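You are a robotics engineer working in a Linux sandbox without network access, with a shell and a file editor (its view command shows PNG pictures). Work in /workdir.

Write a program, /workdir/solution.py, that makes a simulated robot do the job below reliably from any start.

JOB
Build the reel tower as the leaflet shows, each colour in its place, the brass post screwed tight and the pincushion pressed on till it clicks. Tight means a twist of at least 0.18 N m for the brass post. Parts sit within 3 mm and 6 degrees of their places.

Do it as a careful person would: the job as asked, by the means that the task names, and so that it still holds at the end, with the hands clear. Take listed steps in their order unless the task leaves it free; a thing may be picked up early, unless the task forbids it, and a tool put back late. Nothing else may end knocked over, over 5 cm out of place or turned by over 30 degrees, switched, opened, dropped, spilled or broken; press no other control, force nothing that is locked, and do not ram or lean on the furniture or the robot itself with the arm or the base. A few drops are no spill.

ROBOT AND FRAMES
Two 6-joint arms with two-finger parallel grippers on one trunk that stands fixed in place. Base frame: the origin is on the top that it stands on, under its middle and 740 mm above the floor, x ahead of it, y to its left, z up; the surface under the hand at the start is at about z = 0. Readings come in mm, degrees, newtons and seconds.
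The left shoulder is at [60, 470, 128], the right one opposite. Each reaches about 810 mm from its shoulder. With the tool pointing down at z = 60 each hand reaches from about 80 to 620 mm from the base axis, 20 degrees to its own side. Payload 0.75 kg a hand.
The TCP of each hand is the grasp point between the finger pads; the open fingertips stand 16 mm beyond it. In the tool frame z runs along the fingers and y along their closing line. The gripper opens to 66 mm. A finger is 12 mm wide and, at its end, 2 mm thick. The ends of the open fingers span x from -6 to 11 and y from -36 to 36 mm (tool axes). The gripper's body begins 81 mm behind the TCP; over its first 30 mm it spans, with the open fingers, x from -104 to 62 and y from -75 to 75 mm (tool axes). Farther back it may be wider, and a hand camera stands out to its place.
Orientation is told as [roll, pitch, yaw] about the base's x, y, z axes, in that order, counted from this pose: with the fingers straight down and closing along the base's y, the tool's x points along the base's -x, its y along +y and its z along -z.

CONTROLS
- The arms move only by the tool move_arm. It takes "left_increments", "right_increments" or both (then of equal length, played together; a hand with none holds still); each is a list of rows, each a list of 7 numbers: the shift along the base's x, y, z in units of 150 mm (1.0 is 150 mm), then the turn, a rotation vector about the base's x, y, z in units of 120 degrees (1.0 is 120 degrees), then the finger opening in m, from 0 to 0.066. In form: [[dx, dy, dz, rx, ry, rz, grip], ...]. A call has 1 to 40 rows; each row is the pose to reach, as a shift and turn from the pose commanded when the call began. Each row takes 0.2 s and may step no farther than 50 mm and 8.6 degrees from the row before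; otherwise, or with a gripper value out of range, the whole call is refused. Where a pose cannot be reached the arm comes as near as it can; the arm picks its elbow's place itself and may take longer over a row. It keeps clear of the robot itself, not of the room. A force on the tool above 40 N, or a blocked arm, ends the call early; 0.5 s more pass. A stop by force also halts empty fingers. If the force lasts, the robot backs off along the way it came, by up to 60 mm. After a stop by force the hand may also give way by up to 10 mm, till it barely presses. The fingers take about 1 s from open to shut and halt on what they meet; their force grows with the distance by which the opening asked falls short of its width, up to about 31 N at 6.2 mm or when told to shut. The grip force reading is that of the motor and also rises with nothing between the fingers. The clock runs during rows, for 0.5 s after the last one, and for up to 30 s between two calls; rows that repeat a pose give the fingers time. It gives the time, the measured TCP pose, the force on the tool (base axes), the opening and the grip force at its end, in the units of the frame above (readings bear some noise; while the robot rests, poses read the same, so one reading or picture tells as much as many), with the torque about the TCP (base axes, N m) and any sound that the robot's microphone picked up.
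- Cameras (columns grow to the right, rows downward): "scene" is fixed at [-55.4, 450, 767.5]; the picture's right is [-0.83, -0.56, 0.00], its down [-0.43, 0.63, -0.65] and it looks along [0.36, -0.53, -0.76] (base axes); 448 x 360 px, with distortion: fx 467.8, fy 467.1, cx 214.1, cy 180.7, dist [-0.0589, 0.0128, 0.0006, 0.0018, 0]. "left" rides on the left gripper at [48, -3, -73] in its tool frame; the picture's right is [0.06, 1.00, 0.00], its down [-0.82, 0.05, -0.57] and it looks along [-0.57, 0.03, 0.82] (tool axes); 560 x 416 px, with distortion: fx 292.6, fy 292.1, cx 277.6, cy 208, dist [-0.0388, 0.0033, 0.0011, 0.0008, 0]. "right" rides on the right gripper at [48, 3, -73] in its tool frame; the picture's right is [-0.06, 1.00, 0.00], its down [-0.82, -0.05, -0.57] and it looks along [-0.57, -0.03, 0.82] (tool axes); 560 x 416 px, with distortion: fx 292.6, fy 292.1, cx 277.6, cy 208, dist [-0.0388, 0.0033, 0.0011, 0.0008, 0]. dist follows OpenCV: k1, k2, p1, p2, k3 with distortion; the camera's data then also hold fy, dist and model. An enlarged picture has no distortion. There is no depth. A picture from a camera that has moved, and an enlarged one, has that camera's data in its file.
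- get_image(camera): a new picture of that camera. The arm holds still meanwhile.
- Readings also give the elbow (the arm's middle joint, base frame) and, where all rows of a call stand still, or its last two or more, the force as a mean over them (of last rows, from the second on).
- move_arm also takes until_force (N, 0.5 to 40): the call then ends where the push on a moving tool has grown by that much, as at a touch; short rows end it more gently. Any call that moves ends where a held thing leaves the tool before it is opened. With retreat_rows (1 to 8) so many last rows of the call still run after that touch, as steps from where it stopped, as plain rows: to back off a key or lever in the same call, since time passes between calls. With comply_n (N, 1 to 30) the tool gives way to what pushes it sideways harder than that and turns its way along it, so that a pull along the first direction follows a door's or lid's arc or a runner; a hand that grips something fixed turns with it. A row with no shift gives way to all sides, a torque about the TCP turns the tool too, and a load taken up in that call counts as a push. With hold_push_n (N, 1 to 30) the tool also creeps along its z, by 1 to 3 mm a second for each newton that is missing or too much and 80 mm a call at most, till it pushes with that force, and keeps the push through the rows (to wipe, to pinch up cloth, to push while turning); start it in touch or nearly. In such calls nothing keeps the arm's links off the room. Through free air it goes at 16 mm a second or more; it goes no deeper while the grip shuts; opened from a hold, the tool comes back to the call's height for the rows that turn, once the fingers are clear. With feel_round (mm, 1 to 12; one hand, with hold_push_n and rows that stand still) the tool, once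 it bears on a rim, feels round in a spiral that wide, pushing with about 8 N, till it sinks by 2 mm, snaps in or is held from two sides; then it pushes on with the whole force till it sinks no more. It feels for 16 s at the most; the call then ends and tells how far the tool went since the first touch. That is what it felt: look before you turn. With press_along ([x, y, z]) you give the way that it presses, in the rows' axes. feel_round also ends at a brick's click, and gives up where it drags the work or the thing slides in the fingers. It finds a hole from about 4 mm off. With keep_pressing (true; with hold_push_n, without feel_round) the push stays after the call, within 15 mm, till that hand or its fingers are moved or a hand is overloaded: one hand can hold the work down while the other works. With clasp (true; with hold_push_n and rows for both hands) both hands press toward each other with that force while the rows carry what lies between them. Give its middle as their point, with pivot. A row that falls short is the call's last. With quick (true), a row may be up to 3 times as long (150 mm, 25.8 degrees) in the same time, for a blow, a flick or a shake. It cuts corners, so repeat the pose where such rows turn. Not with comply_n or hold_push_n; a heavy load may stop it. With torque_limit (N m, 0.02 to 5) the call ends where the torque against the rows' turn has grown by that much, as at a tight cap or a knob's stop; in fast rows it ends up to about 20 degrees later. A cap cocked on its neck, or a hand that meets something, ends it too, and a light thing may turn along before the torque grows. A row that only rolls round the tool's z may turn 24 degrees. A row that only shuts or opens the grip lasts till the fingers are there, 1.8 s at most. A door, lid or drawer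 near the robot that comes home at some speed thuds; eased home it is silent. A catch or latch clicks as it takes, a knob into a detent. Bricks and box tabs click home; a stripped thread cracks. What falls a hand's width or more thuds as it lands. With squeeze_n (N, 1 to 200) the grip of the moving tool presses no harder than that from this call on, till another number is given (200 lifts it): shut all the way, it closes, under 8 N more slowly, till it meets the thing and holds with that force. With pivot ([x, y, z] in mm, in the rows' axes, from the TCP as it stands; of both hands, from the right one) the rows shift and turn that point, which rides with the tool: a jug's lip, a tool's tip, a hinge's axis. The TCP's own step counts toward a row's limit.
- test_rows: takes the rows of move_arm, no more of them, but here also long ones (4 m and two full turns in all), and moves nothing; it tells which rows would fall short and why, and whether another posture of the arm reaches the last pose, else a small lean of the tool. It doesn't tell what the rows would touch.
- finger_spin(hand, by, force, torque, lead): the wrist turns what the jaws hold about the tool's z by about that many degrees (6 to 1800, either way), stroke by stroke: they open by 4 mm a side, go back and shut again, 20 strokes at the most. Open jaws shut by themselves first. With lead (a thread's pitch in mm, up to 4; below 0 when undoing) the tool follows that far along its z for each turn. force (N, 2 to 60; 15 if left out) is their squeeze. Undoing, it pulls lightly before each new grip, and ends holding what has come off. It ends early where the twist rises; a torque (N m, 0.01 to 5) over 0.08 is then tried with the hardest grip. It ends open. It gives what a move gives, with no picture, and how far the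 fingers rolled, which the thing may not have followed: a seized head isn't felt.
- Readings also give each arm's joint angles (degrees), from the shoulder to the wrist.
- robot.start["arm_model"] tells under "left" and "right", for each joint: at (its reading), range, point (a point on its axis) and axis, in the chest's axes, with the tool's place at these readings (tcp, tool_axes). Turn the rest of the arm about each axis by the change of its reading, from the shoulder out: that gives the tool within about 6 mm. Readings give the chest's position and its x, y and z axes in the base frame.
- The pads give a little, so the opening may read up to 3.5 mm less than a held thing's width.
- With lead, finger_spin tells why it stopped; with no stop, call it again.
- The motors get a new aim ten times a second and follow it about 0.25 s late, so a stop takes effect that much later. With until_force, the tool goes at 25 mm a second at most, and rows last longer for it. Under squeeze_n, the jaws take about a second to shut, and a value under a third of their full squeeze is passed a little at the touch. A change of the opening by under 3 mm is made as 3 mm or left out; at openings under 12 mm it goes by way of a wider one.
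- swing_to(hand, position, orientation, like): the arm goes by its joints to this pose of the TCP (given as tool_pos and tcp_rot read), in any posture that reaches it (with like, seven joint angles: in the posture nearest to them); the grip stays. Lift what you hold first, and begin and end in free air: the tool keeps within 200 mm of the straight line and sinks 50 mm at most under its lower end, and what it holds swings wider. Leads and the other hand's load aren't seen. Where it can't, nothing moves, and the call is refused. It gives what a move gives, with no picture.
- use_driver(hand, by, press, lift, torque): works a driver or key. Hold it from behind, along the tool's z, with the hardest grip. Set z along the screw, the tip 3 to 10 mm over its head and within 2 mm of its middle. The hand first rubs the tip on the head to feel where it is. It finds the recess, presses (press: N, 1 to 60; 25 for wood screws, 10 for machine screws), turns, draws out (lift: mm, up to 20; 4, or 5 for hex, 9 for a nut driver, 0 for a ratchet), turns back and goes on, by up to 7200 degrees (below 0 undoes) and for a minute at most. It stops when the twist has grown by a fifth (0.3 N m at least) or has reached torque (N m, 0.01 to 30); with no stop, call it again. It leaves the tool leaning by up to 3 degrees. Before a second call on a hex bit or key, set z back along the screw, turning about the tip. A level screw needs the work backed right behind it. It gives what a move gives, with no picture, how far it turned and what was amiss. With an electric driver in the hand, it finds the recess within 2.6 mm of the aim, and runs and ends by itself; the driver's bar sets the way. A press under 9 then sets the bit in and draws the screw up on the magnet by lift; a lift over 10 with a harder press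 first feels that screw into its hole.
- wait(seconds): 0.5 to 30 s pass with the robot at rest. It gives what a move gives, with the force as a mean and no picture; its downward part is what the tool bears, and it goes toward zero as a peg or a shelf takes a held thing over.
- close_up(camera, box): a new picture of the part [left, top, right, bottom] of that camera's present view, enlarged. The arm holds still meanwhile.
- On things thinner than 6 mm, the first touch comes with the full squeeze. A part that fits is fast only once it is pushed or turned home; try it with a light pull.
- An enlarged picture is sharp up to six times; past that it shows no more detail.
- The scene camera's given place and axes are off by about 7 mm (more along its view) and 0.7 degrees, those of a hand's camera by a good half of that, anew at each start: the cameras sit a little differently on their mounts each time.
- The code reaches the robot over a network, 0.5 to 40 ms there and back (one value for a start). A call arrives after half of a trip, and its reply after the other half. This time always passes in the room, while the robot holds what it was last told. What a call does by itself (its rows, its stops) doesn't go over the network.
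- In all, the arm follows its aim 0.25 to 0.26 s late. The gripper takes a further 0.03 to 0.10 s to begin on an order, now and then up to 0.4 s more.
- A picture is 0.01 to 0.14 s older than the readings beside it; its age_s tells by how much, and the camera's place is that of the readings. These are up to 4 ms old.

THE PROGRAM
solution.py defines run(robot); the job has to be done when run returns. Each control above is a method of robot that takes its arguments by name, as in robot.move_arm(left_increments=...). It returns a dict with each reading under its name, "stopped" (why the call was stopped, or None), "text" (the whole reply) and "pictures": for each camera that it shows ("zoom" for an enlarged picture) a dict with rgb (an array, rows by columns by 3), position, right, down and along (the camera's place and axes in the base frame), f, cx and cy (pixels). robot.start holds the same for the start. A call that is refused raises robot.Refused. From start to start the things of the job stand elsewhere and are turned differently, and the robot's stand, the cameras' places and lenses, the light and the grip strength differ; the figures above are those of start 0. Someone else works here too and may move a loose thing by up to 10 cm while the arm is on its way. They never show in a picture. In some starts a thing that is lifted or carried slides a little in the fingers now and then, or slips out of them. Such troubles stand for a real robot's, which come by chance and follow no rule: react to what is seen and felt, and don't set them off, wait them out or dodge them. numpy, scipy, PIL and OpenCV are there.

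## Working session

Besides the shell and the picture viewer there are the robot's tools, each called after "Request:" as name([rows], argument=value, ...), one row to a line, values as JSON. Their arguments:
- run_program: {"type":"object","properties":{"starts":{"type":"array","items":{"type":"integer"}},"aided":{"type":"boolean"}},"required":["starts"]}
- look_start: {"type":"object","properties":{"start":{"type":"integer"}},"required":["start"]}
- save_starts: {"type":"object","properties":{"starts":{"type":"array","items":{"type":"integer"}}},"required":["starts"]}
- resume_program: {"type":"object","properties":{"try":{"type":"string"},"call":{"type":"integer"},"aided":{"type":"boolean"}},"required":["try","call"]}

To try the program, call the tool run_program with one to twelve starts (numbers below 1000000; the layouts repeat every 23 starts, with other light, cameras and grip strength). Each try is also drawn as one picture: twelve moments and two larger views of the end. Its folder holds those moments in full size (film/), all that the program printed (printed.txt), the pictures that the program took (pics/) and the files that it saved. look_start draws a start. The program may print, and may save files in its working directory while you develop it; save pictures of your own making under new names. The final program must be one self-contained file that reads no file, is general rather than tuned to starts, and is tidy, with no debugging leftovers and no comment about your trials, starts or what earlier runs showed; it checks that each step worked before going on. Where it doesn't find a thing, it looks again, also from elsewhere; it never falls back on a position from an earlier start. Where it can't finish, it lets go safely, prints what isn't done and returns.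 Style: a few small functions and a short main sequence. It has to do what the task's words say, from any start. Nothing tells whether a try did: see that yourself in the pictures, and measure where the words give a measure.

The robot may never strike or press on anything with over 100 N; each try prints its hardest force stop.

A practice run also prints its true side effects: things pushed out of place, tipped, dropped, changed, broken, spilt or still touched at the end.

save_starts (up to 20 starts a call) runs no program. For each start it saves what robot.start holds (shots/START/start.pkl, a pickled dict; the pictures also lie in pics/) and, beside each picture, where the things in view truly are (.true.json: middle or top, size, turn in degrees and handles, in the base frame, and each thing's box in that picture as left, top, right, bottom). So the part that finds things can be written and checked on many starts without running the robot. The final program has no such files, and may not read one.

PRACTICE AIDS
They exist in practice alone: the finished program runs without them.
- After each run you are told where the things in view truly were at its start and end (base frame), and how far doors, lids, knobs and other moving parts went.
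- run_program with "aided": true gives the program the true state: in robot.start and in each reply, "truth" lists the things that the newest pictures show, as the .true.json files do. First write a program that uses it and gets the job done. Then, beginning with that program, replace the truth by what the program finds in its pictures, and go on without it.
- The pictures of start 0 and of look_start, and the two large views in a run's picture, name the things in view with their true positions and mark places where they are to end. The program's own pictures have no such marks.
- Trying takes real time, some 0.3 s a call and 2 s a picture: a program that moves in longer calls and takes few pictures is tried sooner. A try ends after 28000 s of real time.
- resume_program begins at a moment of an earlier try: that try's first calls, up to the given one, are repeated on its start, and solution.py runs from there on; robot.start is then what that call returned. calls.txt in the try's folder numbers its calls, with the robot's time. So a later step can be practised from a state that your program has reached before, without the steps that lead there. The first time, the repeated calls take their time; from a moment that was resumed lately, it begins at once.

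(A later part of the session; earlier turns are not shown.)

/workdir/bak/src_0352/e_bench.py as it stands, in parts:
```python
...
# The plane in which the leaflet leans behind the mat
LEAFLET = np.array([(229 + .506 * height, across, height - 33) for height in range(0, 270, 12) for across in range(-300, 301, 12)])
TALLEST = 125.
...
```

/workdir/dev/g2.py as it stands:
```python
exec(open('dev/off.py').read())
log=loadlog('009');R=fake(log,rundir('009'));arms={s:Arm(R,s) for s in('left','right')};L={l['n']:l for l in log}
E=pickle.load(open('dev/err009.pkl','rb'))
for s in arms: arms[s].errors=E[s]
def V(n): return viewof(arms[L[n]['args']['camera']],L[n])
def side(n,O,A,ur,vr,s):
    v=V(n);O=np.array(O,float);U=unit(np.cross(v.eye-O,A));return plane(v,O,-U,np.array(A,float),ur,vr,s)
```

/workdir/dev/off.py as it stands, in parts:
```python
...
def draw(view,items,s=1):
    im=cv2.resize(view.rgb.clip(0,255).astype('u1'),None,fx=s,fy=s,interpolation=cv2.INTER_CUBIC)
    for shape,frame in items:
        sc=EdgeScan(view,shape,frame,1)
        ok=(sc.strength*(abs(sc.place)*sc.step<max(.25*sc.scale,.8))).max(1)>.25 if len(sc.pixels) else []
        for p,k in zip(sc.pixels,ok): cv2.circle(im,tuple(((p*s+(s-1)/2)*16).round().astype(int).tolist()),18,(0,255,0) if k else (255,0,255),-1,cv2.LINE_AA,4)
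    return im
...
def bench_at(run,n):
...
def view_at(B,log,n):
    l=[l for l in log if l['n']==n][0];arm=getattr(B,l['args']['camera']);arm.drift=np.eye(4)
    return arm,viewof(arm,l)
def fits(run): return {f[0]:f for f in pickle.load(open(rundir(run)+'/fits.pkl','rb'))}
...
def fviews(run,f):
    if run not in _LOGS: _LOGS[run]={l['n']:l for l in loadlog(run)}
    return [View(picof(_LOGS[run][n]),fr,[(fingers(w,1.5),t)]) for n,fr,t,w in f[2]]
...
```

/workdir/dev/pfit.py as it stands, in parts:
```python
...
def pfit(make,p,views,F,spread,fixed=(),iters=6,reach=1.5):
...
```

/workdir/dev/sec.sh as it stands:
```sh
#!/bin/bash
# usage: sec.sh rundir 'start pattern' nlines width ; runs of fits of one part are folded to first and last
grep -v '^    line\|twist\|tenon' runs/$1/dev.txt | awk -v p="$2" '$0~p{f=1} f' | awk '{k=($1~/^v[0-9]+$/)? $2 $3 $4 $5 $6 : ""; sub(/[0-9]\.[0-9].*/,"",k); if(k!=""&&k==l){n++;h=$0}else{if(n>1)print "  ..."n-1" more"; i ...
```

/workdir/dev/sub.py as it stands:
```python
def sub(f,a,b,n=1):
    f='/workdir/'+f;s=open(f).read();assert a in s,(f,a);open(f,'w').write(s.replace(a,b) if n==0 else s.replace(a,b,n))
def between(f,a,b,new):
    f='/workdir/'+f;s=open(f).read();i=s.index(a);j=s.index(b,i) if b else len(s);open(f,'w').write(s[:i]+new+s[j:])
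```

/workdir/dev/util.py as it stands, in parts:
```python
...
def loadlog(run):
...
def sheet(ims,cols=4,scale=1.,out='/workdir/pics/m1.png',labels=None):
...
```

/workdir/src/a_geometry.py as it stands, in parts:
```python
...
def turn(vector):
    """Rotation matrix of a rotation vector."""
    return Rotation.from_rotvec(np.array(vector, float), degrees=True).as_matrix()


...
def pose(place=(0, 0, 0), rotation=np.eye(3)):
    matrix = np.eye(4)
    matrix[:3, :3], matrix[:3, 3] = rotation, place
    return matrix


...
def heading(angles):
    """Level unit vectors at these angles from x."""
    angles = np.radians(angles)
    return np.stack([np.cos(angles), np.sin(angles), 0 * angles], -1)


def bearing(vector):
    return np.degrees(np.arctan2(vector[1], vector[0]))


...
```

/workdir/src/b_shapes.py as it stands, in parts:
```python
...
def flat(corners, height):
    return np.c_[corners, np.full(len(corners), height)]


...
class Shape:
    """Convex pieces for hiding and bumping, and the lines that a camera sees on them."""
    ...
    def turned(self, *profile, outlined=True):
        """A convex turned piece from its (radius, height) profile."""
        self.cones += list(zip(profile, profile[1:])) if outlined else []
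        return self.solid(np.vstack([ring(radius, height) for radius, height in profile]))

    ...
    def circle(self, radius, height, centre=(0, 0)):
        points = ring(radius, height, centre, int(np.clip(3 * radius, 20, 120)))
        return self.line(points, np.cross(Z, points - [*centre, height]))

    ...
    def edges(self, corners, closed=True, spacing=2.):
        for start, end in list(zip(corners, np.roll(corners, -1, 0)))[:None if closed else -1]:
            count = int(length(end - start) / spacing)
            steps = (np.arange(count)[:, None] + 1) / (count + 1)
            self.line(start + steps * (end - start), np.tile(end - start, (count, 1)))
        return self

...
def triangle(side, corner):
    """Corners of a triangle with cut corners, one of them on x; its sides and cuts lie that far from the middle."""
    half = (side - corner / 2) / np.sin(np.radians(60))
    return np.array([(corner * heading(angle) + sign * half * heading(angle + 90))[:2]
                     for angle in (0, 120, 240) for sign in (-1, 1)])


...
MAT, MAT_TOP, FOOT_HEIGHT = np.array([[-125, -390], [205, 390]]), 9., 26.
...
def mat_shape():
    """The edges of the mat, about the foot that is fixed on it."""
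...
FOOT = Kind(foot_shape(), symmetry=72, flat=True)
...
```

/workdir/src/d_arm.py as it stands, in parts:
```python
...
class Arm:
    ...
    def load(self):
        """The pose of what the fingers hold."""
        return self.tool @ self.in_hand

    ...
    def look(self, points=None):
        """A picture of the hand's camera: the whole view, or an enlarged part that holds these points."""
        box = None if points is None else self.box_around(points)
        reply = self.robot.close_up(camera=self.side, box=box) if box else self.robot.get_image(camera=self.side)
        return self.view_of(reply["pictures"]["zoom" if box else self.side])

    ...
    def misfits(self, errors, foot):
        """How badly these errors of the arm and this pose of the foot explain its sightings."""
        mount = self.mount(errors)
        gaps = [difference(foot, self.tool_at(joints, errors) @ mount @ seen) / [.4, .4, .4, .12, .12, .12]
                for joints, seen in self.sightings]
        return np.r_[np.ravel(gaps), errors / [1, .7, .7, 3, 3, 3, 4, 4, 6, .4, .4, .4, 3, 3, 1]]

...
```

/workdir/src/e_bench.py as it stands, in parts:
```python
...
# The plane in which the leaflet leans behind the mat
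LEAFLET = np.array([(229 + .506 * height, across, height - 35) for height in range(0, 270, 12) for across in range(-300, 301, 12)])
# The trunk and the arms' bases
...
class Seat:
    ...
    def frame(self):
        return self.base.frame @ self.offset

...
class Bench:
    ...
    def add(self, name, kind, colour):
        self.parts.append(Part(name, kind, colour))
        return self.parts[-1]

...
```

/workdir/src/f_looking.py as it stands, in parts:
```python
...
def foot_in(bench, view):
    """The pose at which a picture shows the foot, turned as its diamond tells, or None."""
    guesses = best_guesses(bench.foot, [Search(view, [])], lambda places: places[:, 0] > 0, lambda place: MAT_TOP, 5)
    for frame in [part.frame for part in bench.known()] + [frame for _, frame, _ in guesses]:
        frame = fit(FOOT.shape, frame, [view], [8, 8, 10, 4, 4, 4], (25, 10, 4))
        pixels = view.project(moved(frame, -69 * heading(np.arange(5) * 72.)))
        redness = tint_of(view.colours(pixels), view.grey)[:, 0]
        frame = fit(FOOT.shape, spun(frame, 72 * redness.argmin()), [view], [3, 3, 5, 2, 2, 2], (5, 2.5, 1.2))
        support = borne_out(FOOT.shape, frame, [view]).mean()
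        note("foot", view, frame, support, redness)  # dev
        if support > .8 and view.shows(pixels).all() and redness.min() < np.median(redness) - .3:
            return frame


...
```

```bash
cd /workdir; cat src/b_shapes.py; python3 - <<'E'
import json,glob
f=sorted(glob.glob('/workdir/shots/0/pics/*scene.true.json')+glob.glob('/workdir/shots/0/*scene*.true.json'))[0]
d=json.load(open(f));d=d if isinstance(d,list) else list(d.values())[0] if isinstance(list(d.values())[0],list) else d
seen=set()
for t in d:
    if t['name'] not in seen: seen.add(t['name']);print(t['name'],t.get('size'),t.get('foot_top_z'))
E
```

```text
# ------------------------------------------------------------------ shapes

def ring(radius, height, centre=(0, 0), count=24):
    return radius * heading(np.arange(count) * 360 / count) + [*centre, height]


def flat(corners, height):
    return np.c_[corners, np.full(len(corners), height)]


def box_corners(*spans):
    return np.array(list(itertools.product(*spans)), float)


class Shape:
    """Convex pieces for hiding and bumping, and the lines that a camera sees on them."""

    def __init__(self):
        self.planes, self.pieces, self.cones, self.domes = [], [], [], []
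        self.corners, self.points, self.tangents, self.creases, self.skin, self.normals = np.zeros((6, 0, 3))

    def solid(self, corners, spacing=4.):
        hull = ConvexHull(corners)
        self.planes.append(np.unique(hull.equations.round(5), axis=0))
        self.pieces.append(corners[hull.vertices])
        self.corners = np.vstack(self.pieces)
        if spacing:
            triangles, random = corners[hull.simplices], np.random.default_rng(0)
            areas = length(np.cross(triangles[:, 1] - triangles[:, 0], triangles[:, 2] - triangles[:, 0]), axis=1)
            chosen = random.choice(len(areas), int(hull.area / spacing ** 2) + 1, p=areas / areas.sum())
            self.skin = np.r_[self.skin, np.einsum("ij,ijk->ik", random.dirichlet([1, 1, 1], len(chosen)), triangles[chosen])]
            self.normals = np.r_[self.normals, hull.equations[chosen, :3]]
        return self

    def turned(self, *profile, outlined=True):
        """A convex turned piece from its (radius, height) profile."""
        self.cones += list(zip(profile, profile[1:])) if outlined else []
        return self.solid(np.vstack([ring(radius, height) for radius, height in profile]))

    def dome(self, radius, rise, height):
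        """A squashed ball whose middle is at this height."""
        self.domes.append((height * Z, np.array([radius, radius, rise])))
        return self.turned(*[(radius * np.cos(angle), height + rise * np.sin(angle)) for angle in np.arange(-.5, 1.5, .2)], outlined=False)

    def prism(self, corners, low, high, spacing=4.):
        return self.solid(np.r_[flat(corners, low), flat(corners, high)], spacing)

    def line(self, points, tangents):
        self.points, self.tangents = np.r_[self.points, points], np.r_[self.tangents, unit(tangents)]
        return self

    def circle(self, radius, height, centre=(0, 0)):
        points = ring(radius, height, centre, int(np.clip(3 * radius, 20, 120)))
        return self.line(points, np.cross(Z, points - [*centre, height]))

    def crease(self, radius, height):
        """A soft round edge, which shows only where it is part of the outline."""
        self.creases = np.r_[self.creases, ring(radius, height)]
        return self

    def edges(self, corners, closed=True, spacing=2.):
        for start, end in list(zip(corners, np.roll(corners, -1, 0)))[:None if closed else -1]:
            count = int(length(end - start) / spacing)
            steps = (np.arange(count)[:, None] + 1) / (count + 1)
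            self.line(start + steps * (end - start), np.tile(end - start, (count, 1)))
        return self

    def lines_from(self, eye):
        """Points and tangents of the lines, with the outlines of turned pieces as this eye sees them."""
        creases = self.creases[self.distance(self.creases + 2 * unit(self.creases - eye)) > -.1] if self.planes else self.creases
        points, tangents = [self.points, creases], [self.tangents, unit(np.cross(Z, creases))]
        for (low_radius, low), (high_radius, high) in self.cones:
            cosine = (low_radius + (high_radius - low_radius) * (eye[2] - low) / (high - low)) / (length(eye[:2]) + 1e-6)
            if abs(cosine) < .97:
                count = int(abs(high - low) / 1.6) + 1
                steps = (np.arange(count)[:, None] + .5) / count
                for side in heading(bearing(eye) + np.degrees(np.arccos(cosine)) * np.array([1, -1])):
                    start, end = low_radius * side + low * Z, high_radius * side + high * Z
                    points.append(start + steps * (end - start))
                    tangents.append(np.tile(unit(end - start), (count, 1)))
        for middle, radii in self.domes:
            sight = (eye - middle) / radii
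            rim = moved(pose(sight / (sight @ sight), axes(sight, X + Y)), ring(np.sqrt(1 - 1 / (sight @ sight)), 0, count=48))
            points.append(middle + rim * radii)
            tangents.append(unit(np.cross(sight, rim) * radii))
        return np.vstack(points), np.vstack(tangents)

    def distance(self, points):
        """About how far the points lie outside."""
        return np.min([(points @ planes[:, :3].T + planes[:, 3]).max(-1) for planes in self.planes], 0)

    def hides(self, eye, points):
        """Which of the points lie behind or inside, as seen from the eye."""
        hidden = np.zeros(len(points), bool)
        if not self.planes:
            return hidden
        middle, rays = self.corners.mean(0), points - eye
        nearest = eye + rays * (rays @ (middle - eye) / (rays ** 2).sum(1)).clip(0, 1)[:, None]
        near = length(nearest - middle, axis=1) < length(self.corners - middle, axis=1).max()
        points = points[near]
        for planes in self.planes if near.any() else []:
            height = points @ planes[:, :3].T + planes[:, 3] + .12
            slope = (eye - points) @ planes[:, :3].T + 1e-9
            crossing = -height / slope
            enters, leaves = np.where(slope < 0, crossing, 0).max(1), np.where(slope > 0, crossing, 1).min(1)
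            hidden[near] |= np.maximum(enters, 0) < np.minimum(leaves, 1)
        return hidden


def fingers(opening, margin=0.):
    """The two fingers in the tool's frame, grown by a margin."""
    shape = Shape()
    sections = [(16, -1.5, 10.5, 0, 2.5), (-22, -19, 18, 1.5, 19), (-48, -30, 30, 3, 28), (-62, -31, 31, 4, 29)]
    for side in (1, -1):
        shape.solid(np.vstack([box_corners((back - margin, front + margin),
                                           (side * (opening / 2 + inner - margin), side * (opening / 2 + outer + margin)),
                                           [height + margin]) for height, back, front, inner, outer in sections]), 0)
    return shape


def triangle(side, corner):
    """Corners of a triangle with cut corners, one of them on x; its sides and cuts lie that far from the middle."""
    half = (side - corner / 2) / np.sin(np.radians(60))
    return np.array([(corner * heading(angle) + sign * half * heading(angle + 90))[:2]
                     for angle in (0, 120, 240) for sign in (-1, 1)])


SOCKET, TENON = triangle(6.2, 10), triangle(5.8, 9.4)
FOOT_HOLES, TIER_HOLES = 66.3 * heading(np.arange(5) * 72.), 37 * heading(np.arange(3) * 120.)
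MAT, MAT_TOP, FOOT_HEIGHT = np.array([[-125, -390], [205, 390]]), 9., 26.
RACK_HOLES = box_corners((-27.5, 27.5), (-72, -24, 24, 72), [0])


def foot_shape():
    """The round foot; its origin is the middle of its top, and its diamond lies toward -x."""
    shape = Shape().turned((85.05, -FOOT_HEIGHT), (85.05, 0), outlined=False).circle(85.05, 0).edges(flat(SOCKET, 0))
    for hole in FOOT_HOLES:
        shape.circle(4.2, 0, hole[:2])
    return shape.edges(flat([(-61.65, 0), (-69.25, 12.7), (-76.85, 0), (-69.25, -12.7)], 0))


def slab_shape(half_x, half_y, height, hole_radius, holes):
    """The rack for the pegs, or the small block beside it."""
    corners = np.array([(1, 1), (-1, 1), (-1, -1), (1, -1)]) * [half_x, half_y]
    shape = Shape().prism(corners, 0, height).edges(flat(corners, height)).edges(flat(corners, 0))
    for hole in holes:
        shape.circle(hole_radius, height, hole[:2])
    return shape


def mat_shape():
    """The edges of the mat, about the foot that is fixed on it."""
    shape = Shape()
    for inset, height in (0, -FOOT_HEIGHT - MAT_TOP), (0, -FOOT_HEIGHT), (4, -FOOT_HEIGHT):
        low, high = MAT + [[inset], [-inset]]
        shape.edges(flat([low, (high[0], low[1]), high, (low[0], high[1])], height))
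    return shape


def peg_shape():
    return Shape().turned((3, 0), (4, 1.7), (4, 60.3), (3, 62)).circle(3, 0).circle(3, 62).crease(4, 1.7).crease(4, 60.3)


def reel_shape():
    shape = Shape().turned((13, 0), (13, 3)).turned((12.2, 3), (12.2, 41)).turned((13, 41), (13, 44))
    for radius, height in [(13, .4), (11.85, 0), (5.4, 0), (12.25, 3)]:
        shape.circle(radius, height).circle(radius, 44 - height)
    return shape


def column_shape():
    shape = Shape().turned((15, 13), (15, 21), (12.5, 25)).turned((12.5, 25), (12.5, 76))
    shape.turned((12.5, 76), (15, 80), (15, 88)).turned((2.95, 101.5), (2.95, 113.8), (2, 115))
    for radius, height in [(15, 13), (15, 21), (12.5, 25), (15, 80), (15, 88), (2, 115)]:
        shape.circle(radius, height)
    for low, high in (0, 13), (88, 101.5):
        shape.prism(TENON, low, high).edges(flat(TENON, low + .2)).edges(flat(TENON, high - .2))
        for corner in TENON:
            shape.edges(np.array([[*corner, low], [*corner, high]]), closed=False)
    return shape


def tier_shape():
    shape = Shape().turned((20, 0), (20, 14), outlined=False).edges(flat(SOCKET, 14))
    for hole in TIER_HOLES:
        arc = hole + 15 * heading(bearing(hole) + np.linspace(-90, 90, 19))
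        roots = arc[[0, -1]] - .64 * hole
        shape.prism(np.r_[arc, roots][:, :2], 0, 14).circle(4.2, 14, hole[:2])
        for level in (0 * Z, 14 * Z):
            shape.line(arc + level, np.cross(Z, arc - hole))
            for side in (0, -1):
                shape.edges(np.array([roots[side], arc[side]]) + level, closed=False)
    return shape


def post_shape():
    shape = Shape().turned((11, 0), (11, 16), (7, 20)).turned((7, 20), (7, 30)).turned((7, 30), (11, 34))
    shape.turned((13, 34), (13, 52)).turned((4, 52), (4, 59), (3, 60))
    for radius, height in [(3.8, 0), (11, 0), (11, 16), (13, 34), (13, 52), (3, 60)]:
        shape.circle(radius, height)
    return shape


def cushion_shape():
    return Shape().turned((20, 0), (20, 12), (19.5, 12.5)).circle(20, 0).circle(19.55, 12.5).dome(19.9, 14.3, 18)


@functools.cache
def hand_shape(opening):
    """Fingers, rail, both camera housings and wrist."""
    shape = fingers(opening)
    for spans in [((-35, 35), (-77, 77), (-125, -74)), ((-112, -30), (-26, 26), (-140, -85)),
                  ((30, 64), (-12, 12), (-98, -72)), ((-38, 38), (-38, 38), (-240, -125))]:
        shape.solid(box_corners(*spans), 0)
    return shape


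def tilted(place, azimuth=0, tilt=0):
    """A tool pose that points down and leans toward an azimuth; at a positive tilt the camera is underneath."""
    return pose(place, turn(azimuth * Z) @ turn(-tilt * Y) @ TOOL_DOWN)


@dataclasses.dataclass(eq=False)
class Kind:
    """What parts of one make have in common."""
    shape: Shape
    grips: list = ()          # tool poses in the part's frame
    lying_grips: list = ()    # more of them, for a part on its side
    step: int = 15            # a grip may go round the part's axis by multiples of this
    symmetry: int = 15        # the part is the same after a turn of this much
    reversible: bool = False  # both ends are alike
    flat: bool = False        # it does not lie on its side, and things may lie on it
    weight: float = .1        # N

    def middle(self):
        return (self.shape.corners[:, 2].min() + self.shape.corners[:, 2].max()) / 2 * Z

    def width(self, grip):
        """How wide the part is between the pads."""
        points = moved(inverse(grip), self.shape.skin)
        return 2 * abs(points[(abs(points[:, 0] - 4.5) < 8) & (abs(points[:, 2] - 8) < 9), 1]).max(initial=0)

    def flip(self):
        """Turns the part end for end."""
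        return pose(2 * self.middle, turn(180 * X))

    def radius(self):
        return length(self.shape.corners - self.middle, axis=1).max()


def grips_at(place, azimuth=0, pad=(3, 0, 9), tilts=(0, 12, 24, 34, 44, 54, -24, -36, -46, -56)):
    """Tool poses that put this point of the pads at a place."""
    return [tilted(place, azimuth, tilt) @ inverse(pose(pad)) for tilt in tilts]


def cross_grips(heights, depth, tilts=(90, 72, 108, -90, -72, -108)):
    """Grips across a part at these heights, in which the fingertips reach only so far past its axis."""
    grips = [grip for height in heights for grip in grips_at(height * Z, tilts=tilts)]
    ways = [np.sign(grip[0, 2]) * X for grip in grips]
    return [shifted(grip, way * (depth - (moved(grip, [(-1.5, 0, 16), (10.5, 0, 16)]) @ way).max())) for grip, way in zip(grips, ways)]


FOOT = Kind(foot_shape(), symmetry=72, flat=True)
MAT_EDGES = mat_shape()
RACK = Kind(slab_shape(42, 86.5, 12.5, 4.6, RACK_HOLES), symmetry=180, flat=True)
BLOCK = Kind(slab_shape(20.5, 20.5, 14, 10.5, [0 * X]), symmetry=90, flat=True)
PEG = Kind(peg_shape(), grips_at(44 * Z), cross_grips([44], 4.5, (54, 64, -56, -66)) + cross_grips([14, 31], 4.5),
           reversible=True, weight=0)
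REEL = Kind(reel_shape(), grips_at(27 * Z), cross_grips([12, 22], 8) + [pose(22 * Z, axes(-X, Z)) @ pose([-4.5, 0, -14])],
            reversible=True)
COLUMN = Kind(column_shape(), grips_at(83 * Z), cross_grips([17, 35, 55, 83], 8), symmetry=120, weight=.3)
TIER = Kind(tier_shape(), grips_at((31, 0, 7.5), 180, (4, 0, 11.5)) + grips_at((31, 0, 7.5), 0, (4, 0, 11.5)),
            step=120, symmetry=120, flat=True)
POST = Kind(post_shape(), grips_at(42 * Z), cross_grips([40, 10], 7), weight=1.6)
CUSHION = Kind(cushion_shape(), grips_at(8 * Z, 0, (3, 0, 11)))


@dataclasses.dataclass(eq=False)
class Part:
    name: str
    kind: Kind
    colour: str
    frame: np.ndarray = None  # None while it is not known
    last: np.ndarray = None   # where it was before that
    loose: bool = True

    def forget(self):
        if self.frame is not None:
            self.last, self.frame = self.middle, None

    @property
    def middle(self):
        return moved(self.frame, self.kind.middle)

    @property
    def lying(self):
        return bool(abs(self.frame[2, 2]) < .7)

    @property
    def corners(self):
        return moved(self.frame, self.kind.shape.corners)

    def distance(self, points):
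        return self.kind.shape.distance(moved(inverse(self.frame), points))Traceback (most recent call last):
  File "<stdin>", line 6, in <module>
TypeError: string indices must be integers, not 'str'
```

```bash
cd /workdir; cat dev/off.py; cat dev/pfit.py | head -60
```

```text
"""offline helpers on top of src"""
import sys,glob,os; sys.path.insert(0,'/workdir/dev')
exec(''.join(open(f).read() for f in sorted(glob.glob('/workdir/src/[a-y]_*.py'))))
from util import *
def fake(log,d):
    class R:
        start=dict(log[0]['res'])
        test_rows=staticmethod(lambda **k:{'text':''});Refused=KeyError
    R.start['pictures']={c:dict(p,rgb=np.array(Image.open(f'{d}/pics/000_{c}.png').convert('RGB'))) for c,p in R.start['pictures'].items()}
    return R
def viewof(arm,l):
    arm.take_readings(l['state'],np.array(l['state'][arm.side+'_joint angles'])[[0,1,3,4,5,6]])
    return arm.view_of(picof(l))
def draw(view,items,s=1):
    im=cv2.resize(view.rgb.clip(0,255).astype('u1'),None,fx=s,fy=s,interpolation=cv2.INTER_CUBIC)
    for shape,frame in items:
        sc=EdgeScan(view,shape,frame,1)
        ok=(sc.strength*(abs(sc.place)*sc.step<max(.25*sc.scale,.8))).max(1)>.25 if len(sc.pixels) else []
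        for p,k in zip(sc.pixels,ok): cv2.circle(im,tuple(((p*s+(s-1)/2)*16).round().astype(int).tolist()),18,(0,255,0) if k else (255,0,255),-1,cv2.LINE_AA,4)
    return im
def plane(view,O,U,V,ur,vr,s,grid=5):
    a,b=np.meshgrid(np.arange(*ur,1/s),np.arange(*vr,1/s)[::-1])
    im=view.colours(view.project(O+a[...,None]*U+b[...,None]*V)).clip(0,255).astype('u1');H,W=a.shape
    for u in range(int(np.ceil(ur[0]/grid))*grid,int(ur[1]),grid):
        for v in range(int(np.ceil(vr[0]/grid))*grid,int(vr[1]),grid):
            c=(int(round((u-ur[0])*s)),int(round(H-1-(v-vr[0])*s)))
            cv2.circle(im,c,2 if u%10==0 and v%10==0 else 1,(255,0,0) if u==0 or v==0 else (0,255,255),-1)
            if u==0 and v%10==0: cv2.putText(im,str(v),(0,c[1]+4),0,.45,(0,255,0))
    return im
def note(*a): pass
def survey_of(d):
    P,F,E=pickle.load(open(d+'/survey.pkl','rb'))
    return [View(p,fr,[(fingers(66,1.5),t)],g) for p,fr,t,g in P],F
def bench_at(run,n):
    import gzip
    d=rundir(run);cks=sorted(int(f.split('ck')[-1][:-4]) for f in glob.glob(d+'/ck*.pkl'));k=max([c for c in cks if c<=n] or cks[:1])
    parts,arms,tries=pickle.load(gzip.open(f'{d}/ck{k}.pkl','rb'))
    global Arm
    A=Arm;Arm=lambda *a:A.__new__(A);B=Bench(None);Arm=A;steps=leaflet_steps(B);B.surveyed=True
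    if run[:3]<'023': parts=parts[:7]+parts[17:]+parts[7:17]
    for p,x in zip(B.parts,parts): p.frame,p.last,p.loose=x[:3]
    for a,dd in zip(B.arms,arms): a.__dict__.update(dd);a.held=None if a.held is None else B.parts[a.held];a.robot=type('R',(),{'test_rows':staticmethod(lambda **k:{'text':''}),'Refused':KeyError})
    return B,steps
def view_at(B,log,n):
    l=[l for l in log if l['n']==n][0];arm=getattr(B,l['args']['camera']);arm.drift=np.eye(4)
    return arm,viewof(arm,l)
def fits(run): return {f[0]:f for f in pickle.load(open(rundir(run)+'/fits.pkl','rb'))}
_LOGS={}
def fviews(run,f):
    if run not in _LOGS: _LOGS[run]={l['n']:l for l in loadlog(run)}
    return [View(picof(_LOGS[run][n]),fr,[(fingers(w,1.5),t)]) for n,fr,t,w in f[2]]
def crop(view,pts,items,size=(420,560),gain=1.):
    px=view.project(pts);c=(px.min(0)+px.max(0))/2;s=min(np.array(size)/(np.ptp(px,axis=0)+1e-3));
    M=np.array([[s,0,size[0]/2-s*c[0]],[0,s,size[1]/2-s*c[1]]])
    im=cv2.warpAffine((255*(view.rgb/255).clip(0,1)**gain).astype('u1'),M,size,flags=cv2.INTER_CUBIC)
    for shape,frame in items:
        sc=EdgeScan(view,shape,frame,1)
        ok=(sc.strength*(abs(sc.place)*sc.step<max(.25*sc.scale,.8))).max(1)>.25 if len(sc.pixels) else []
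        for p,k in zip(sc.pixels,ok): cv2.circle(im,tuple(((M@[*p,1])*16).round().astype(int).tolist()),18,(0,255,0) if k else (255,0,255),-1,cv2.LINE_AA,4)
    return im
exec(open('dev/g2.py').read())
def pfit(make,p,views,F,spread,fixed=(),iters=6,reach=1.5):
    p=dict(p);names=[k for k in p if k not in fixed];p0=dict(p)
    Fs=[fit(make(**p),F,[v],spread,(10,4,1.5))[0] for v in views]
    for it in range(iters):
        sh=make(**p);A=[];b=[]
        pert=[make(**{**p,k:p[k]+1e-3}) for k in names]
        for i,v in enumerate(views):
            T=Fs[i];sc=EdgeScan(v,sh,T,reach)
            eye=moved(inverse(T),v.eye);P=moved(T,sh.lines_from(eye)[0]);seen=v.shows(v.project(P))&~v.hidden(P,[(sh,T)])
            w=sc.strength*np.exp(-.5*(sc.place*sc.step/sc.scale/(.6 if it<2 else .3))**2);c=w.argmax(1);r=np.arange(len(c))
            J=np.zeros((len(c),len(names)+6*len(views)))
            for k,s2 in enumerate(pert):
                Q=s2.lines_from(eye)[0]
                if len(Q)==len(P): J[:,k]=((v.project(moved(T,Q)[seen])-sc.pixels)*sc.across).sum(1)/1e-3/sc.step
            J[:,len(names)+6*i:len(names)+6*i+6]=sc.slopes
            ww=np.sqrt(w[r,c])*sc.step/sc.scale/.15
            A.append(J*ww[:,None]);b.append(sc.place[r,c]*ww)
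            Pr=np.zeros((6,J.shape[1]));Pr[:,len(names)+6*i:len(names)+6*i+6]=np.diag(1/np.array(spread));A.append(Pr);b.append(-difference(F,T)/np.array(spread))
        A.append(np.eye(len(names),J.shape[1]));b.append(np.array([p0[k]-p[k] for k in names]))
        x=np.linalg.lstsq(np.vstack(A),np.concatenate(b),rcond=None)[0]
        for k,n in enumerate(names): p[n]+=x[k]
        Fs=[nudged(T,x[len(names)+6*i:len(names)+6*i+6]) for i,T in enumerate(Fs)]
    print({k:round(float(v),2) for k,v in p.items()})
    for T in Fs: print('  ',T[:3,3],difference(F,T))
    sh=make(**p)
    return [draw(v,[(sh,T)]) for v,T in zip(views,Fs)]
def column(R=15.,r=12.5,a=12.2,b=20.,c=24.1,d=76.,e=80.1,f=88.,g=101.5,s=5.8,k=9.5,rs=3.,top=115):
    sh=Shape().turned((R,a),(R,b),(r,c)).turned((r,c),(r,d)).turned((r,d),(R,e),(R,f)).turned((rs,g),(rs,top-1.2),(2,top))
    for x,z in[(R,a),(R,b),(r,c),(R,e),(R,f),(2,top)]: sh.circle(x,z)
    t=triangle(s,k)
    sh.prism(t,0,a).prism(t,f,g).edges(flat(t,f)).edges(flat(t,g-.3)).edges(flat(t,.3))
    for q in t: sh.edges(np.array([[*q,f],[*q,g]]),False).edges(np.array([[*q,0],[*q,a]]),False)
    return sh
def post(r=11.,w=7.,R=13.,s=4.,a=16.1,b=20.,c=30.1,d=34.,e=52.1,top=60,h=3.):
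    sh=Shape().turned((r,0),(r,a),(w,b)).turned((w,b),(w,c)).turned((w,c),(r,d)).turned((R,d),(R,e)).turned((s,e),(s,top-1),(s-1,top))
    for x,z in[(r,0),(r,a),(w,b),(w,c),(R,d),(R,e),(s-1,top),(h,0)]: sh.circle(x,z)
    return sh
def reel(R=13.,r=12.2,f=2.8,o=11.8,i=5.6,b=4.5,H=22):
    sh=Shape().turned((r,f-H),(r,H-f))
    for s in(1,-1):
        sh.turned((R,s*(H-f)),(R,s*H)).circle(R,s*(H-.4)).circle(o,s*H).circle(i,s*H).circle(r+.05,s*(H-f))
    return sh
def tier(w=15.,L=37.,hub=20.,h=4.,s=6.2,k=10.2,T=14):
    sh=Shape().turned((hub,-T),(hub,0),outlined=False)
    for a in(0,120,240):
        u,v=heading(a),heading(a+90);arc=L*u+w*heading(a+np.linspace(-90,90,13));root=np.sqrt(hub**2-w*w)*u
        sh.prism(np.r_[[root-w*v],arc,[root+w*v]][:,:2],-T,0)
        for z in(0,-T):
            sh.line(arc+z*Z,np.cross(Z,arc-L*u))
            for g in(1,-1): sh.edges(np.array([root+g*w*v,L*u+g*w*v])+z*Z,False)
        sh.circle(h,0,(L*u)[:2])
    return sh.edges(flat(triangle(s,k),0))
def cushion(R=20.3,a=9.,r=19.8,b=14.,c=20.,d=26.,r2=17.6,r3=11.5,top=29.5):
    sh=Shape().turned((R,0),(R,a)).turned((r,a),(r,b),(r2,c),(r3,d),(2,top)).circle(R,0).circle(R,a)
    return sh
def rack(w=42.,l=86.,T=12.,hr=4.5,pr=4.):
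    sh=Shape();c=np.array([(w,l),(-w,l),(-w,-l),(w,-l)]);sh.prism(c,-T,0).edges(flat(c,0)).edges(flat(c,-T))
    for x in(-27.5,27.5):
        for y in(-72,-24,24,72): sh.circle(hr,0,(x,y)); sh.solid(np.r_[ring(pr,0,(x,y)),ring(pr,50,(x,y))])
```

```bash
cd /workdir; f=$(ls shots/0/pics/*scene.true.json shots/0/*scene*.true.json 2>/dev/null| head -1); python3 - $f <<'E'
import json,sys
d=json.load(open(sys.argv[1]));print(d.keys() if isinstance(d,dict) else '')
for v in (d.values() if isinstance(d,dict) else [d]):
    if isinstance(v,list):
        seen=set()
        for t in v:
            if t['name'] not in seen: seen.add(t['name']);print(t['name'],t.get('size'),t.get('foot_top_z'),t.get('centre'))
E
cat > dev/t4.py <<'E'
exec(open('/workdir/dev/off.py').read())
ims=[]
for run,k in [('027_start25',61),('027_start28',140),('027_start30',80)]:
    f=fits(run)[k];vs_=fviews(run,f)
    ims+=[draw(v,[(FOOT.shape,f[4])],1) for v in vs_]
sheet(ims,2,1.1)
E
OMP_NUM_THREADS=1 python3 dev/t4.py
```

```text
dict_keys(['time_s', 'things'])
reel peg [8.0, 8.0, 62.0] [9.0, 71.0] [255.0, 200.0, 40.0]
silk reel [26.0, 26.0, 44.0] [9.0, 53.0] [428.0, -194.0, 31.0]
```

View /workdir/pics/m1.png

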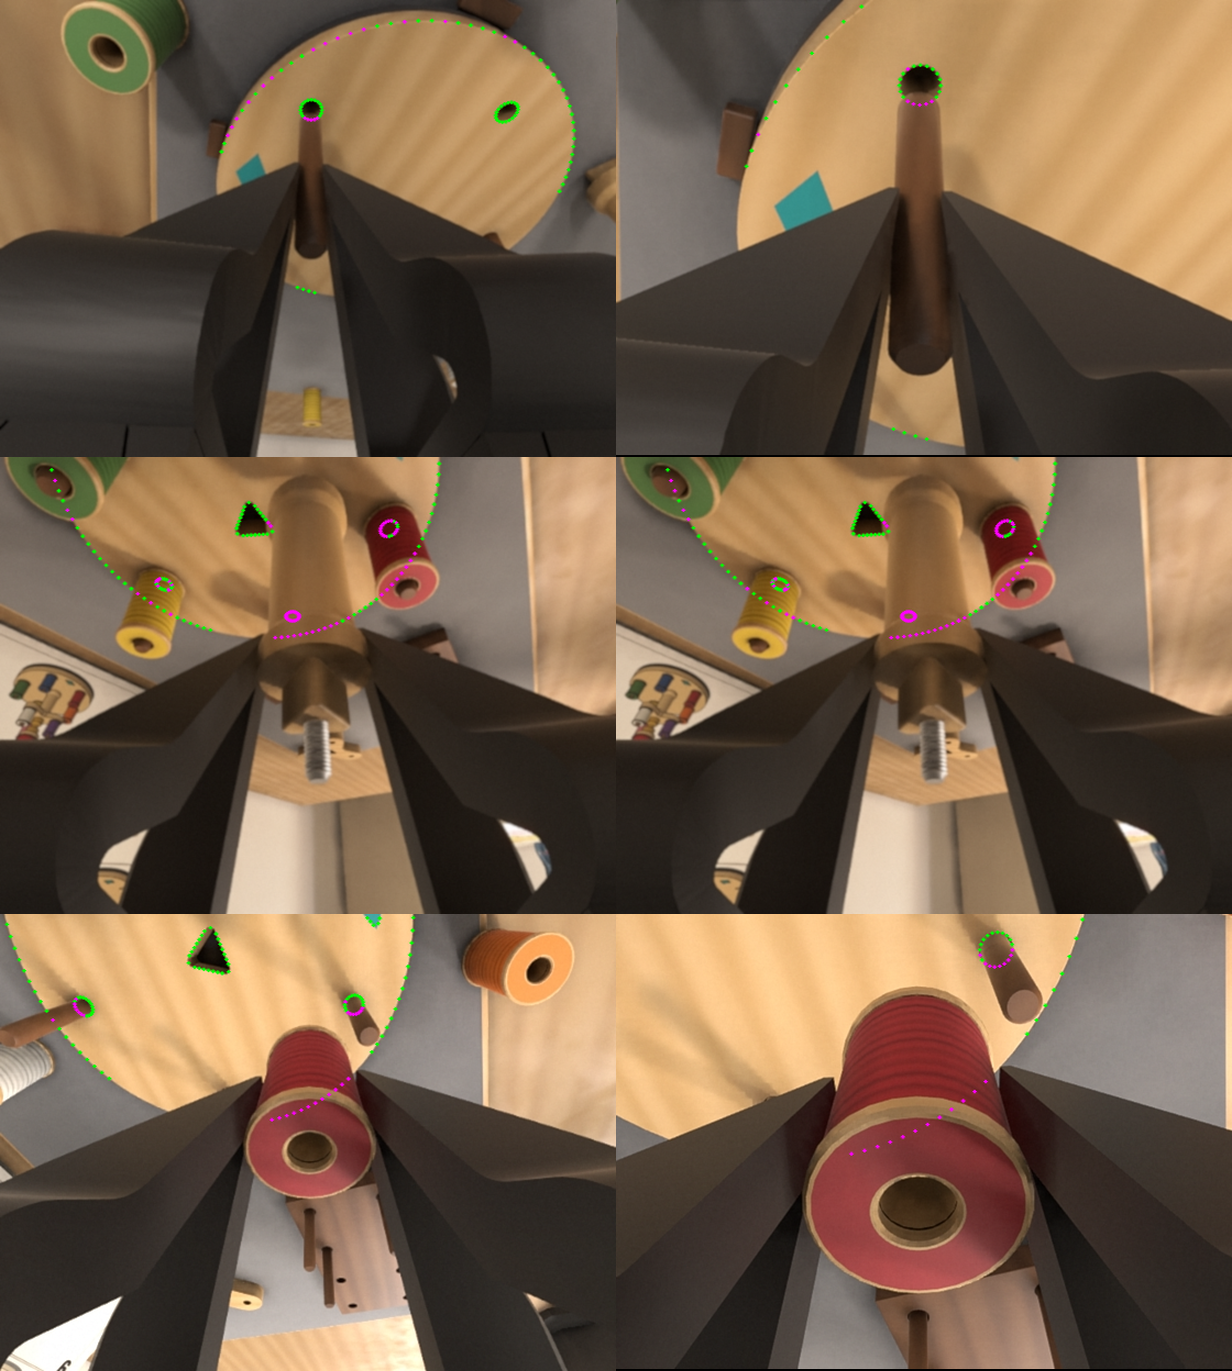

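```bash
cd /workdir; python3 - <<'E'
import pickle,glob
seen={}
for d in sorted(glob.glob('/workdir/runs/019*'))[:3]:
  for l in pickle.load(open(d+'/log.pkl','rb')):
    for t in l['res'].get('truth') or []:
        if t['name'] not in seen and t.get('tilt',0)==0: seen[t['name']]=1;print(t)
E
```

```text
{'name': 'reel peg', 'centre': [255.0, 200.0, 40.0], 'size': [8.0, 8.0, 62.0], 'yaw': -90.0, 'tilt': 0, 'foot_top_z': [9.0, 71.0]}
{'name': 'silk reel', 'centre': [315.0, -328.0, 31.0], 'size': [26.0, 26.0, 44.0], 'yaw': -90.0, 'tilt': 0, 'foot_top_z': [9.0, 53.0]}
{'name': 'tower column', 'centre': [494.0, 13.0, 67.0], 'size': [30.0, 30.0, 115.0], 'yaw': -146.0, 'tilt': 0, 'foot_top_z': [9.0, 124.0]}
{'name': 'upper tier', 'centre': [413.0, 224.0, 16.0], 'size': [93.0, 85.0, 14.0], 'yaw': -28.0, 'tilt': 0, 'foot_top_z': [9.0, 23.0]}
{'name': 'tower pincushion', 'centre': [430.0, -414.0, 25.0], 'size': [41.0, 41.0, 32.0], 'yaw': 89.0, 'tilt': 0, 'foot_top_z': [9.0, 41.0]}
{'name': 'tower foot', 'centre': [300.0, -120.0, 21.0], 'size': [172.0, 172.0, 24.0], 'yaw': -90.0, 'tilt': 0, 'foot_top_z': [9.0, 33.0]}
{'name': 'grey project board', 'centre': [340.0, -120.0, 12.0], 'size': [780.0, 330.0, 23.0], 'yaw': -90.0, 'tilt': 0, 'foot_top_z': [0.0, 23.0]}
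{'name': 'reel tower leaflet', 'centre': [626.0, -78.0, 133.0], 'size': [420.0, 193.0, 265.0], 'yaw': -90.0, 'tilt': 0, 'foot_top_z': [0.0, 265.0]}
```

```bash
cd /workdir; cat > dev/t5.py <<'E'
exec(open('/workdir/dev/off.py').read())
import glob
runs=[d.split('/')[-1] for d in sorted(glob.glob('runs/027_*'))]
Bs=[bench_at(r,0)[0] for r in runs]
for s,h in [(1,26),(1,24),(1.006,24),(1.011,24),(1.016,24),(1.011,26)]:
    cost=[];xy=[];mz=[];sz=[]
    for B in Bs:
        keep=[a.sightings for a in B.arms]
        for a in B.arms: a.drift=np.eye(4);a.sightings=[(q,pose(T[:3,3]*s,T[:3,:3])) for q,T in a.sightings]
        fa=lambda v:pose([v[30],v[31],9+h],turn(v[32]*Z))
        mf=lambda v:np.r_[B.right.misfits(v[:15],fa(v)),B.left.misfits(v[15:30],fa(v))]
        r=least_squares(mf,np.r_[B.right.errors,B.left.errors,B.foot.frame[:2,3],bearing(B.foot.frame[:3,0])],loss='soft_l1',max_nfev=6)
        cost.append(r.cost);xy.append([r.x[30]-300,(r.x[31]+145)%50-25]);mz+=[r.x[6:9],r.x[21:24]];sz+=[r.x[12:15],r.x[27:30]]
        for a,k in zip(B.arms,keep): a.sightings=k
    print(s,h,'cost',np.round(np.mean(cost),1),'foot',np.mean(xy,0),np.std(xy,0),'mount',np.mean(mz,0),'shoulder',np.mean(sz,0))
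E
OMP_NUM_THREADS=1 timeout 560 python3 dev/t5.py
```

```text
1 26 cost 26.1 foot [1.67 0.29] [4.06 2.39] mount [-1.05  0.28  1.84] shoulder [0.   0.   0.55]
1 24 cost 36.2 foot [1.71 0.25] [4.06 2.38] mount [-1.03  0.27  1.96] shoulder [-0.02  0.02  0.43]
1.006 24 cost 25.3 foot [1.9  0.27] [4.06 2.41] mount [-0.71  0.28  1.48] shoulder [-0.11  0.01  0.46]
1.011 24 cost 40.5 foot [1.79 0.27] [4.08 2.38] mount [-0.83  0.28  1.64] shoulder [-0.06  0.01  0.58]
1.016 24 cost 84.3 foot [1.7  0.29] [4.08 2.39] mount [-1.01  0.28  1.8 ] shoulder [-0.02  0.    0.58]
1.011 26 cost 76.4 foot [1.69 0.28] [4.07 2.39] mount [-1.03  0.28  1.79] shoulder [-0.01  0.01  0.59]
```

```bash
cd /workdir; python3 - <<'E'
import pickle,glob
seen=set()
for f in sorted(glob.glob('/workdir/runs/0[01]*/log.pkl')):
  try: log=pickle.load(open(f,'rb'))
  except Exception as e: continue
  for l in log:
    for t in l['res'].get('truth') or []:
        c=t['centre']
        if t['name'] in('reel peg','silk reel') and round(c[2]) in(50,55,142,144) and t.get('tilt',0)<2: seen.add((f.split('/')[-2],t['name'][5:],*c))
for s in sorted(seen)[:60]: print(s)
E
sed -i 's/max_nfev=6/max_nfev=25/; s/for s,h in .*/for s,h in [(1,26),(1.006,24),(1.011,24),(1.011,22)]:/; s/runs\/027_\*.))/&[:6]/' dev/t5.py; OMP_NUM_THREADS=1 timeout 560 python3 dev/t5.py
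```

```text
1 26 cost 26.3 foot [ 0.15 -0.24] [4.58 2.09] mount [-2.09  0.27  3.69] shoulder [0.   0.   0.69]
1.006 24 cost 21.3 foot [ 0.51 -0.35] [4.61 2.12] mount [-1.6   0.27  2.59] shoulder [ 0.   -0.    0.07]
1.011 24 cost 19.0 foot [ 0.66 -0.27] [4.62 2.1 ] mount [-1.18  0.26  1.25] shoulder [-0.    0.    0.13]
1.011 22 cost 19.6 foot [ 0.81 -0.44] [4.64 2.15] mount [-1.18  0.25  1.77] shoulder [-0.   -0.   -0.53]
```

```bash
cd /workdir; cat > dev/t6.py <<'E'
exec(open('/workdir/dev/off.py').read())
src=open('dev/pfit.py').read();exec(src[src.index('def pfit'):src.index('def column')].replace('(10,4,1.5))[0]','(10,4,1.5))').replace("    for T in Fs: print","    if 0: print"))
def foot(R=86.,L=67.,h=4.25,s=6.27,k=10.1,D=70.,a=7.7,b=12.85,z=0.):
    sh=Shape().turned((R,-24),(R,z),outlined=False).circle(R,z).edges(flat(triangle(s,k),0))
    for hole in L*heading(np.arange(5)*72.): sh.circle(h,0,hole[:2])
    return sh.edges(flat([(-D+a,0),(-D,b),(-D-a,0),(-D,-b)],0))
import inspect as I
P={k:v.default for k,v in I.signature(foot).parameters.items()}
for run in ['027_start25','027_start28','027_start30','027_start34']:
    B,_=bench_at(run,0);log=loadlog(run)
    ns=[l['n'] for l in log if l['name']=='close_up'][:12]
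    views=[view_at(B,log,n)[1] for n in ns]
    pfit(foot,P,views,B.foot.frame,[4,4,6,1,1,1],fixed=('L',))
E
OMP_NUM_THREADS=1 timeout 560 python3 dev/t6.py
```

```text
{'R': 86.0, 'L': 67.0, 'h': 3.98, 's': 6.06, 'k': 9.86, 'D': 69.94, 'a': 7.66, 'b': 12.79, 'z': -0.04}
{'R': 85.99, 'L': 67.0, 'h': 3.99, 's': 6.07, 'k': 9.87, 'D': 69.95, 'a': 7.66, 'b': 12.8, 'z': -0.07}
{'R': 85.95, 'L': 67.0, 'h': 4.1, 's': 6.19, 'k': 9.96, 'D': 69.97, 'a': 7.76, 'b': 12.91, 'z': -0.05}
{'R': 85.94, 'L': 67.0, 'h': 4.1, 's': 6.18, 'k': 9.97, 'D': 69.96, 'a': 7.76, 'b': 12.93, 'z': -0.04}
```

```bash
cd /workdir; cat dev/sub.py; python3 - <<'E'
import sys;sys.path.insert(0,'dev')
from sub import *
f='src/b_shapes.py'
sub(f,'66.3 * heading','67 * heading')
sub(f,'9., 26.','9., 24.')
sub(f,'turned((85.05, -FOOT_HEIGHT), (85.05, 0), outlined=False).circle(85.05, 0)','turned((86, -FOOT_HEIGHT), (86, 0), outlined=False).circle(86, 0)')
sub(f,'[(-61.65, 0), (-69.25, 12.7), (-76.85, 0), (-69.25, -12.7)]','[(-62.3, 0), (-70, 12.85), (-77.7, 0), (-70, -12.85)]')
sub(f,'shape.circle(4.2, 0, hole[:2])','shape.circle(4.15, 0, hole[:2])')
between(f,'def mat_shape','def peg_shape','')
sub(f,'MAT_EDGES = mat_shape()\n','')
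sub('src/e_bench.py','height - 35)','height - 33)')
sub('src/f_looking.py','-69 * heading','-70 * heading')
E
grep -n "MAT_EDGES\|mat_shape\|def peg_shape" src/*.py; dev/sec.sh 027_start45 '== yellow reel try 0' 50 170
```

```text
def sub(f,a,b,n=1):
    f='/workdir/'+f;s=open(f).read();assert a in s,(f,a);open(f,'w').write(s.replace(a,b) if n==0 else s.replace(a,b,n))
def between(f,a,b,new):
    f='/workdir/'+f;s=open(f).read();i=s.index(a);j=s.index(b,i) if b else len(s);open(f,'w').write(s[:i]+new+s[j:])
src/b_shapes.py:153:def peg_shape():
src/c_search.py:70:                self.mark(explained, MAT_EDGES, part.frame)
== yellow try 0 # 269 t 379.0 cpu 65
 v79,v80 inspect yellow 0.74 [1. 0.2 1.1 1.8 -0.1 1.2]
 plan yellow 29.5 right 54 [10. 7. 136. -42. 55. -47.] [68. 20. 113. -72. 51. 117.] at [323. -550. 12.] [0.09 1. 0.01]
 v81 yellow 0.93 [-1.1 -0.7 0 0.1 0 -0.2]
 gripped # 278 F [0.8 1.1 1.7] w 24.0 33.0 
 v82 foot 0.00 [0. 0. 0. 0. 0. 0.]
 ...2 more
 v85 foot 0.00 [0. 0. 0. 0. 0. 0.]
TROUBLE the yellow cannot be lined up with its seat
 v86 yellow 0.88 [0.7 0.1 -0.4 -1.7 0.4 -0.5]
 home 2 left 1.9 # 299 F [-2.9 0.9 12.3] w 24.2 33.0 
== red try 0 # 302 t 419.3 cpu 71
 v87,v88 inspect red 0.76 [-0.5 0.5 1.3 0.5 0. 0 ]
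 plan red 1.7 right 12 [44. 46. 54. 1. 67. -3.] [65. 13. 105. -1. 50. 4.] at [488. -53. 32.] [0 0 1.]
 v89 red 0.98 [0.3 0.1 -0.2 0. 0. 0. ]
 gripped # 310 F [-8.1 -7.4 0.0] w 24.2 32.9 
 v90 foot 0.98 [0. 1.2 -0.7 0 0.1 0. ]
 v91 red 0.86 [-0.7 -0.1 0 -0.4 0. -0.3]
 v92 peg red 0.93 [-0.7 0.7 -0.2 0.2 0. 0. ]
 push 0 sunk 6.6 off [-0.5 -0.5 -6.6] # 316 F [-1.4 -3.6 0.2] w 24.2 32.9 
 home 0 left -0.7 # 317 F [0.2 0.2 3.2] w 24.2 32.2 
 v93 red 0.94 [0 0 0.1 0. 0 0 ]
 v94 red 0.93 [-0.1 1. -0.2 0.3 -0.1 0. ]
== orange try 0 # 323 t 443.6 cpu 73
 v95,v96 inspect orange 0.68 [2.3 2.8 -0.6 0.9 -1.4 0 ]
 plan orange 0.4 right 0 [69. 6. 121. 0. 53. 36.] [58. 30. 77. 0. 73. -4.] at [180. -161. 31.] [0 0 1.]
 v97 orange 0.95 [0.5 -0.2 -0.7 0 -0.1 0 ]
 gripped # 330 F [0.5 1.0 6.2] w 24.8 32.9 
 v98 foot 0.97 [0.4 1.4 -0.6 0 -0.1 0.1]
 v99 orange 0.84 [-0.2 0.2 0.3 0.6 0.2 0 ]
 v100 peg orange 0.94 [-0.2 0.8 -0.1 0.3 0 0. ]
 push 0 sunk 6.4 off [0.5 -0.8 -6.4] # 336 F [-3.1 -4.8 -0.5] w 24.8 32.9 
 home 0 left -0.4 # 337 F [0.0 1.0 4.6] w 24.8 32.7 
 v101 orange 0.91 [-0.2 -0.2 0.1 -0.3 0.2 0 ]
 v102 orange 0.97 [0.5 0.1 -0.4 -0.2 0.4 0. ]
== yellow try 1 # 343 t 464.3 cpu 75
 v103,v104 inspect yellow 0.46 [1.1 4.3 -0.2 0.1 0.2 0 ]
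 plan yellow 0.1 right 0 [17. 4. 123. 1. 53. 0] [49. 26. 83. 1. 70. 1.] at [366. -377. 31.] [0. 0 1.]
 v105 yellow 0.03 [3.7 -4.7 0.7 0 0.1 0. ]
TROUBLE the yellow is not where it was
== yellow try 2 # 348 t 469.9 cpu 76
 found yellow 0.54 [420. -417. 31.] [0 0 1.]
 v106,v107 inspect yellow 0.55 [1.4 1.1 0.7 0.2 0.1 0. ]
 plan yellow 0.2 right 0 [8. 11. 113. 1. 56. 5.] [49. 26. 83. 1. 70. 1.] at [421. -416. 32.] [0 0 1.]
 v108 yellow 0.89 [-0.2 -0.9 -0.6 -0.1 -0.1 0 ]
 gripped # 361 F [-0.7 0.0 1.7] w 24.6 33.4 
 v109 foot 1.00 [1. 0.6 -0.8 0. 0. 0 ]
 v110 yellow 0.78 [0.2 -0.5 0.1 -0.1 -0.2 0.2]
 v111 peg yellow 0.85 [0.2 0.1 0 -0.1 -0.1 0. ]
 push 0 sunk 7.3 off [-0.9 -0.5 -7.3] # 367 F [-2.8 -3.3 -0.2] w 24.6 33.4 
```

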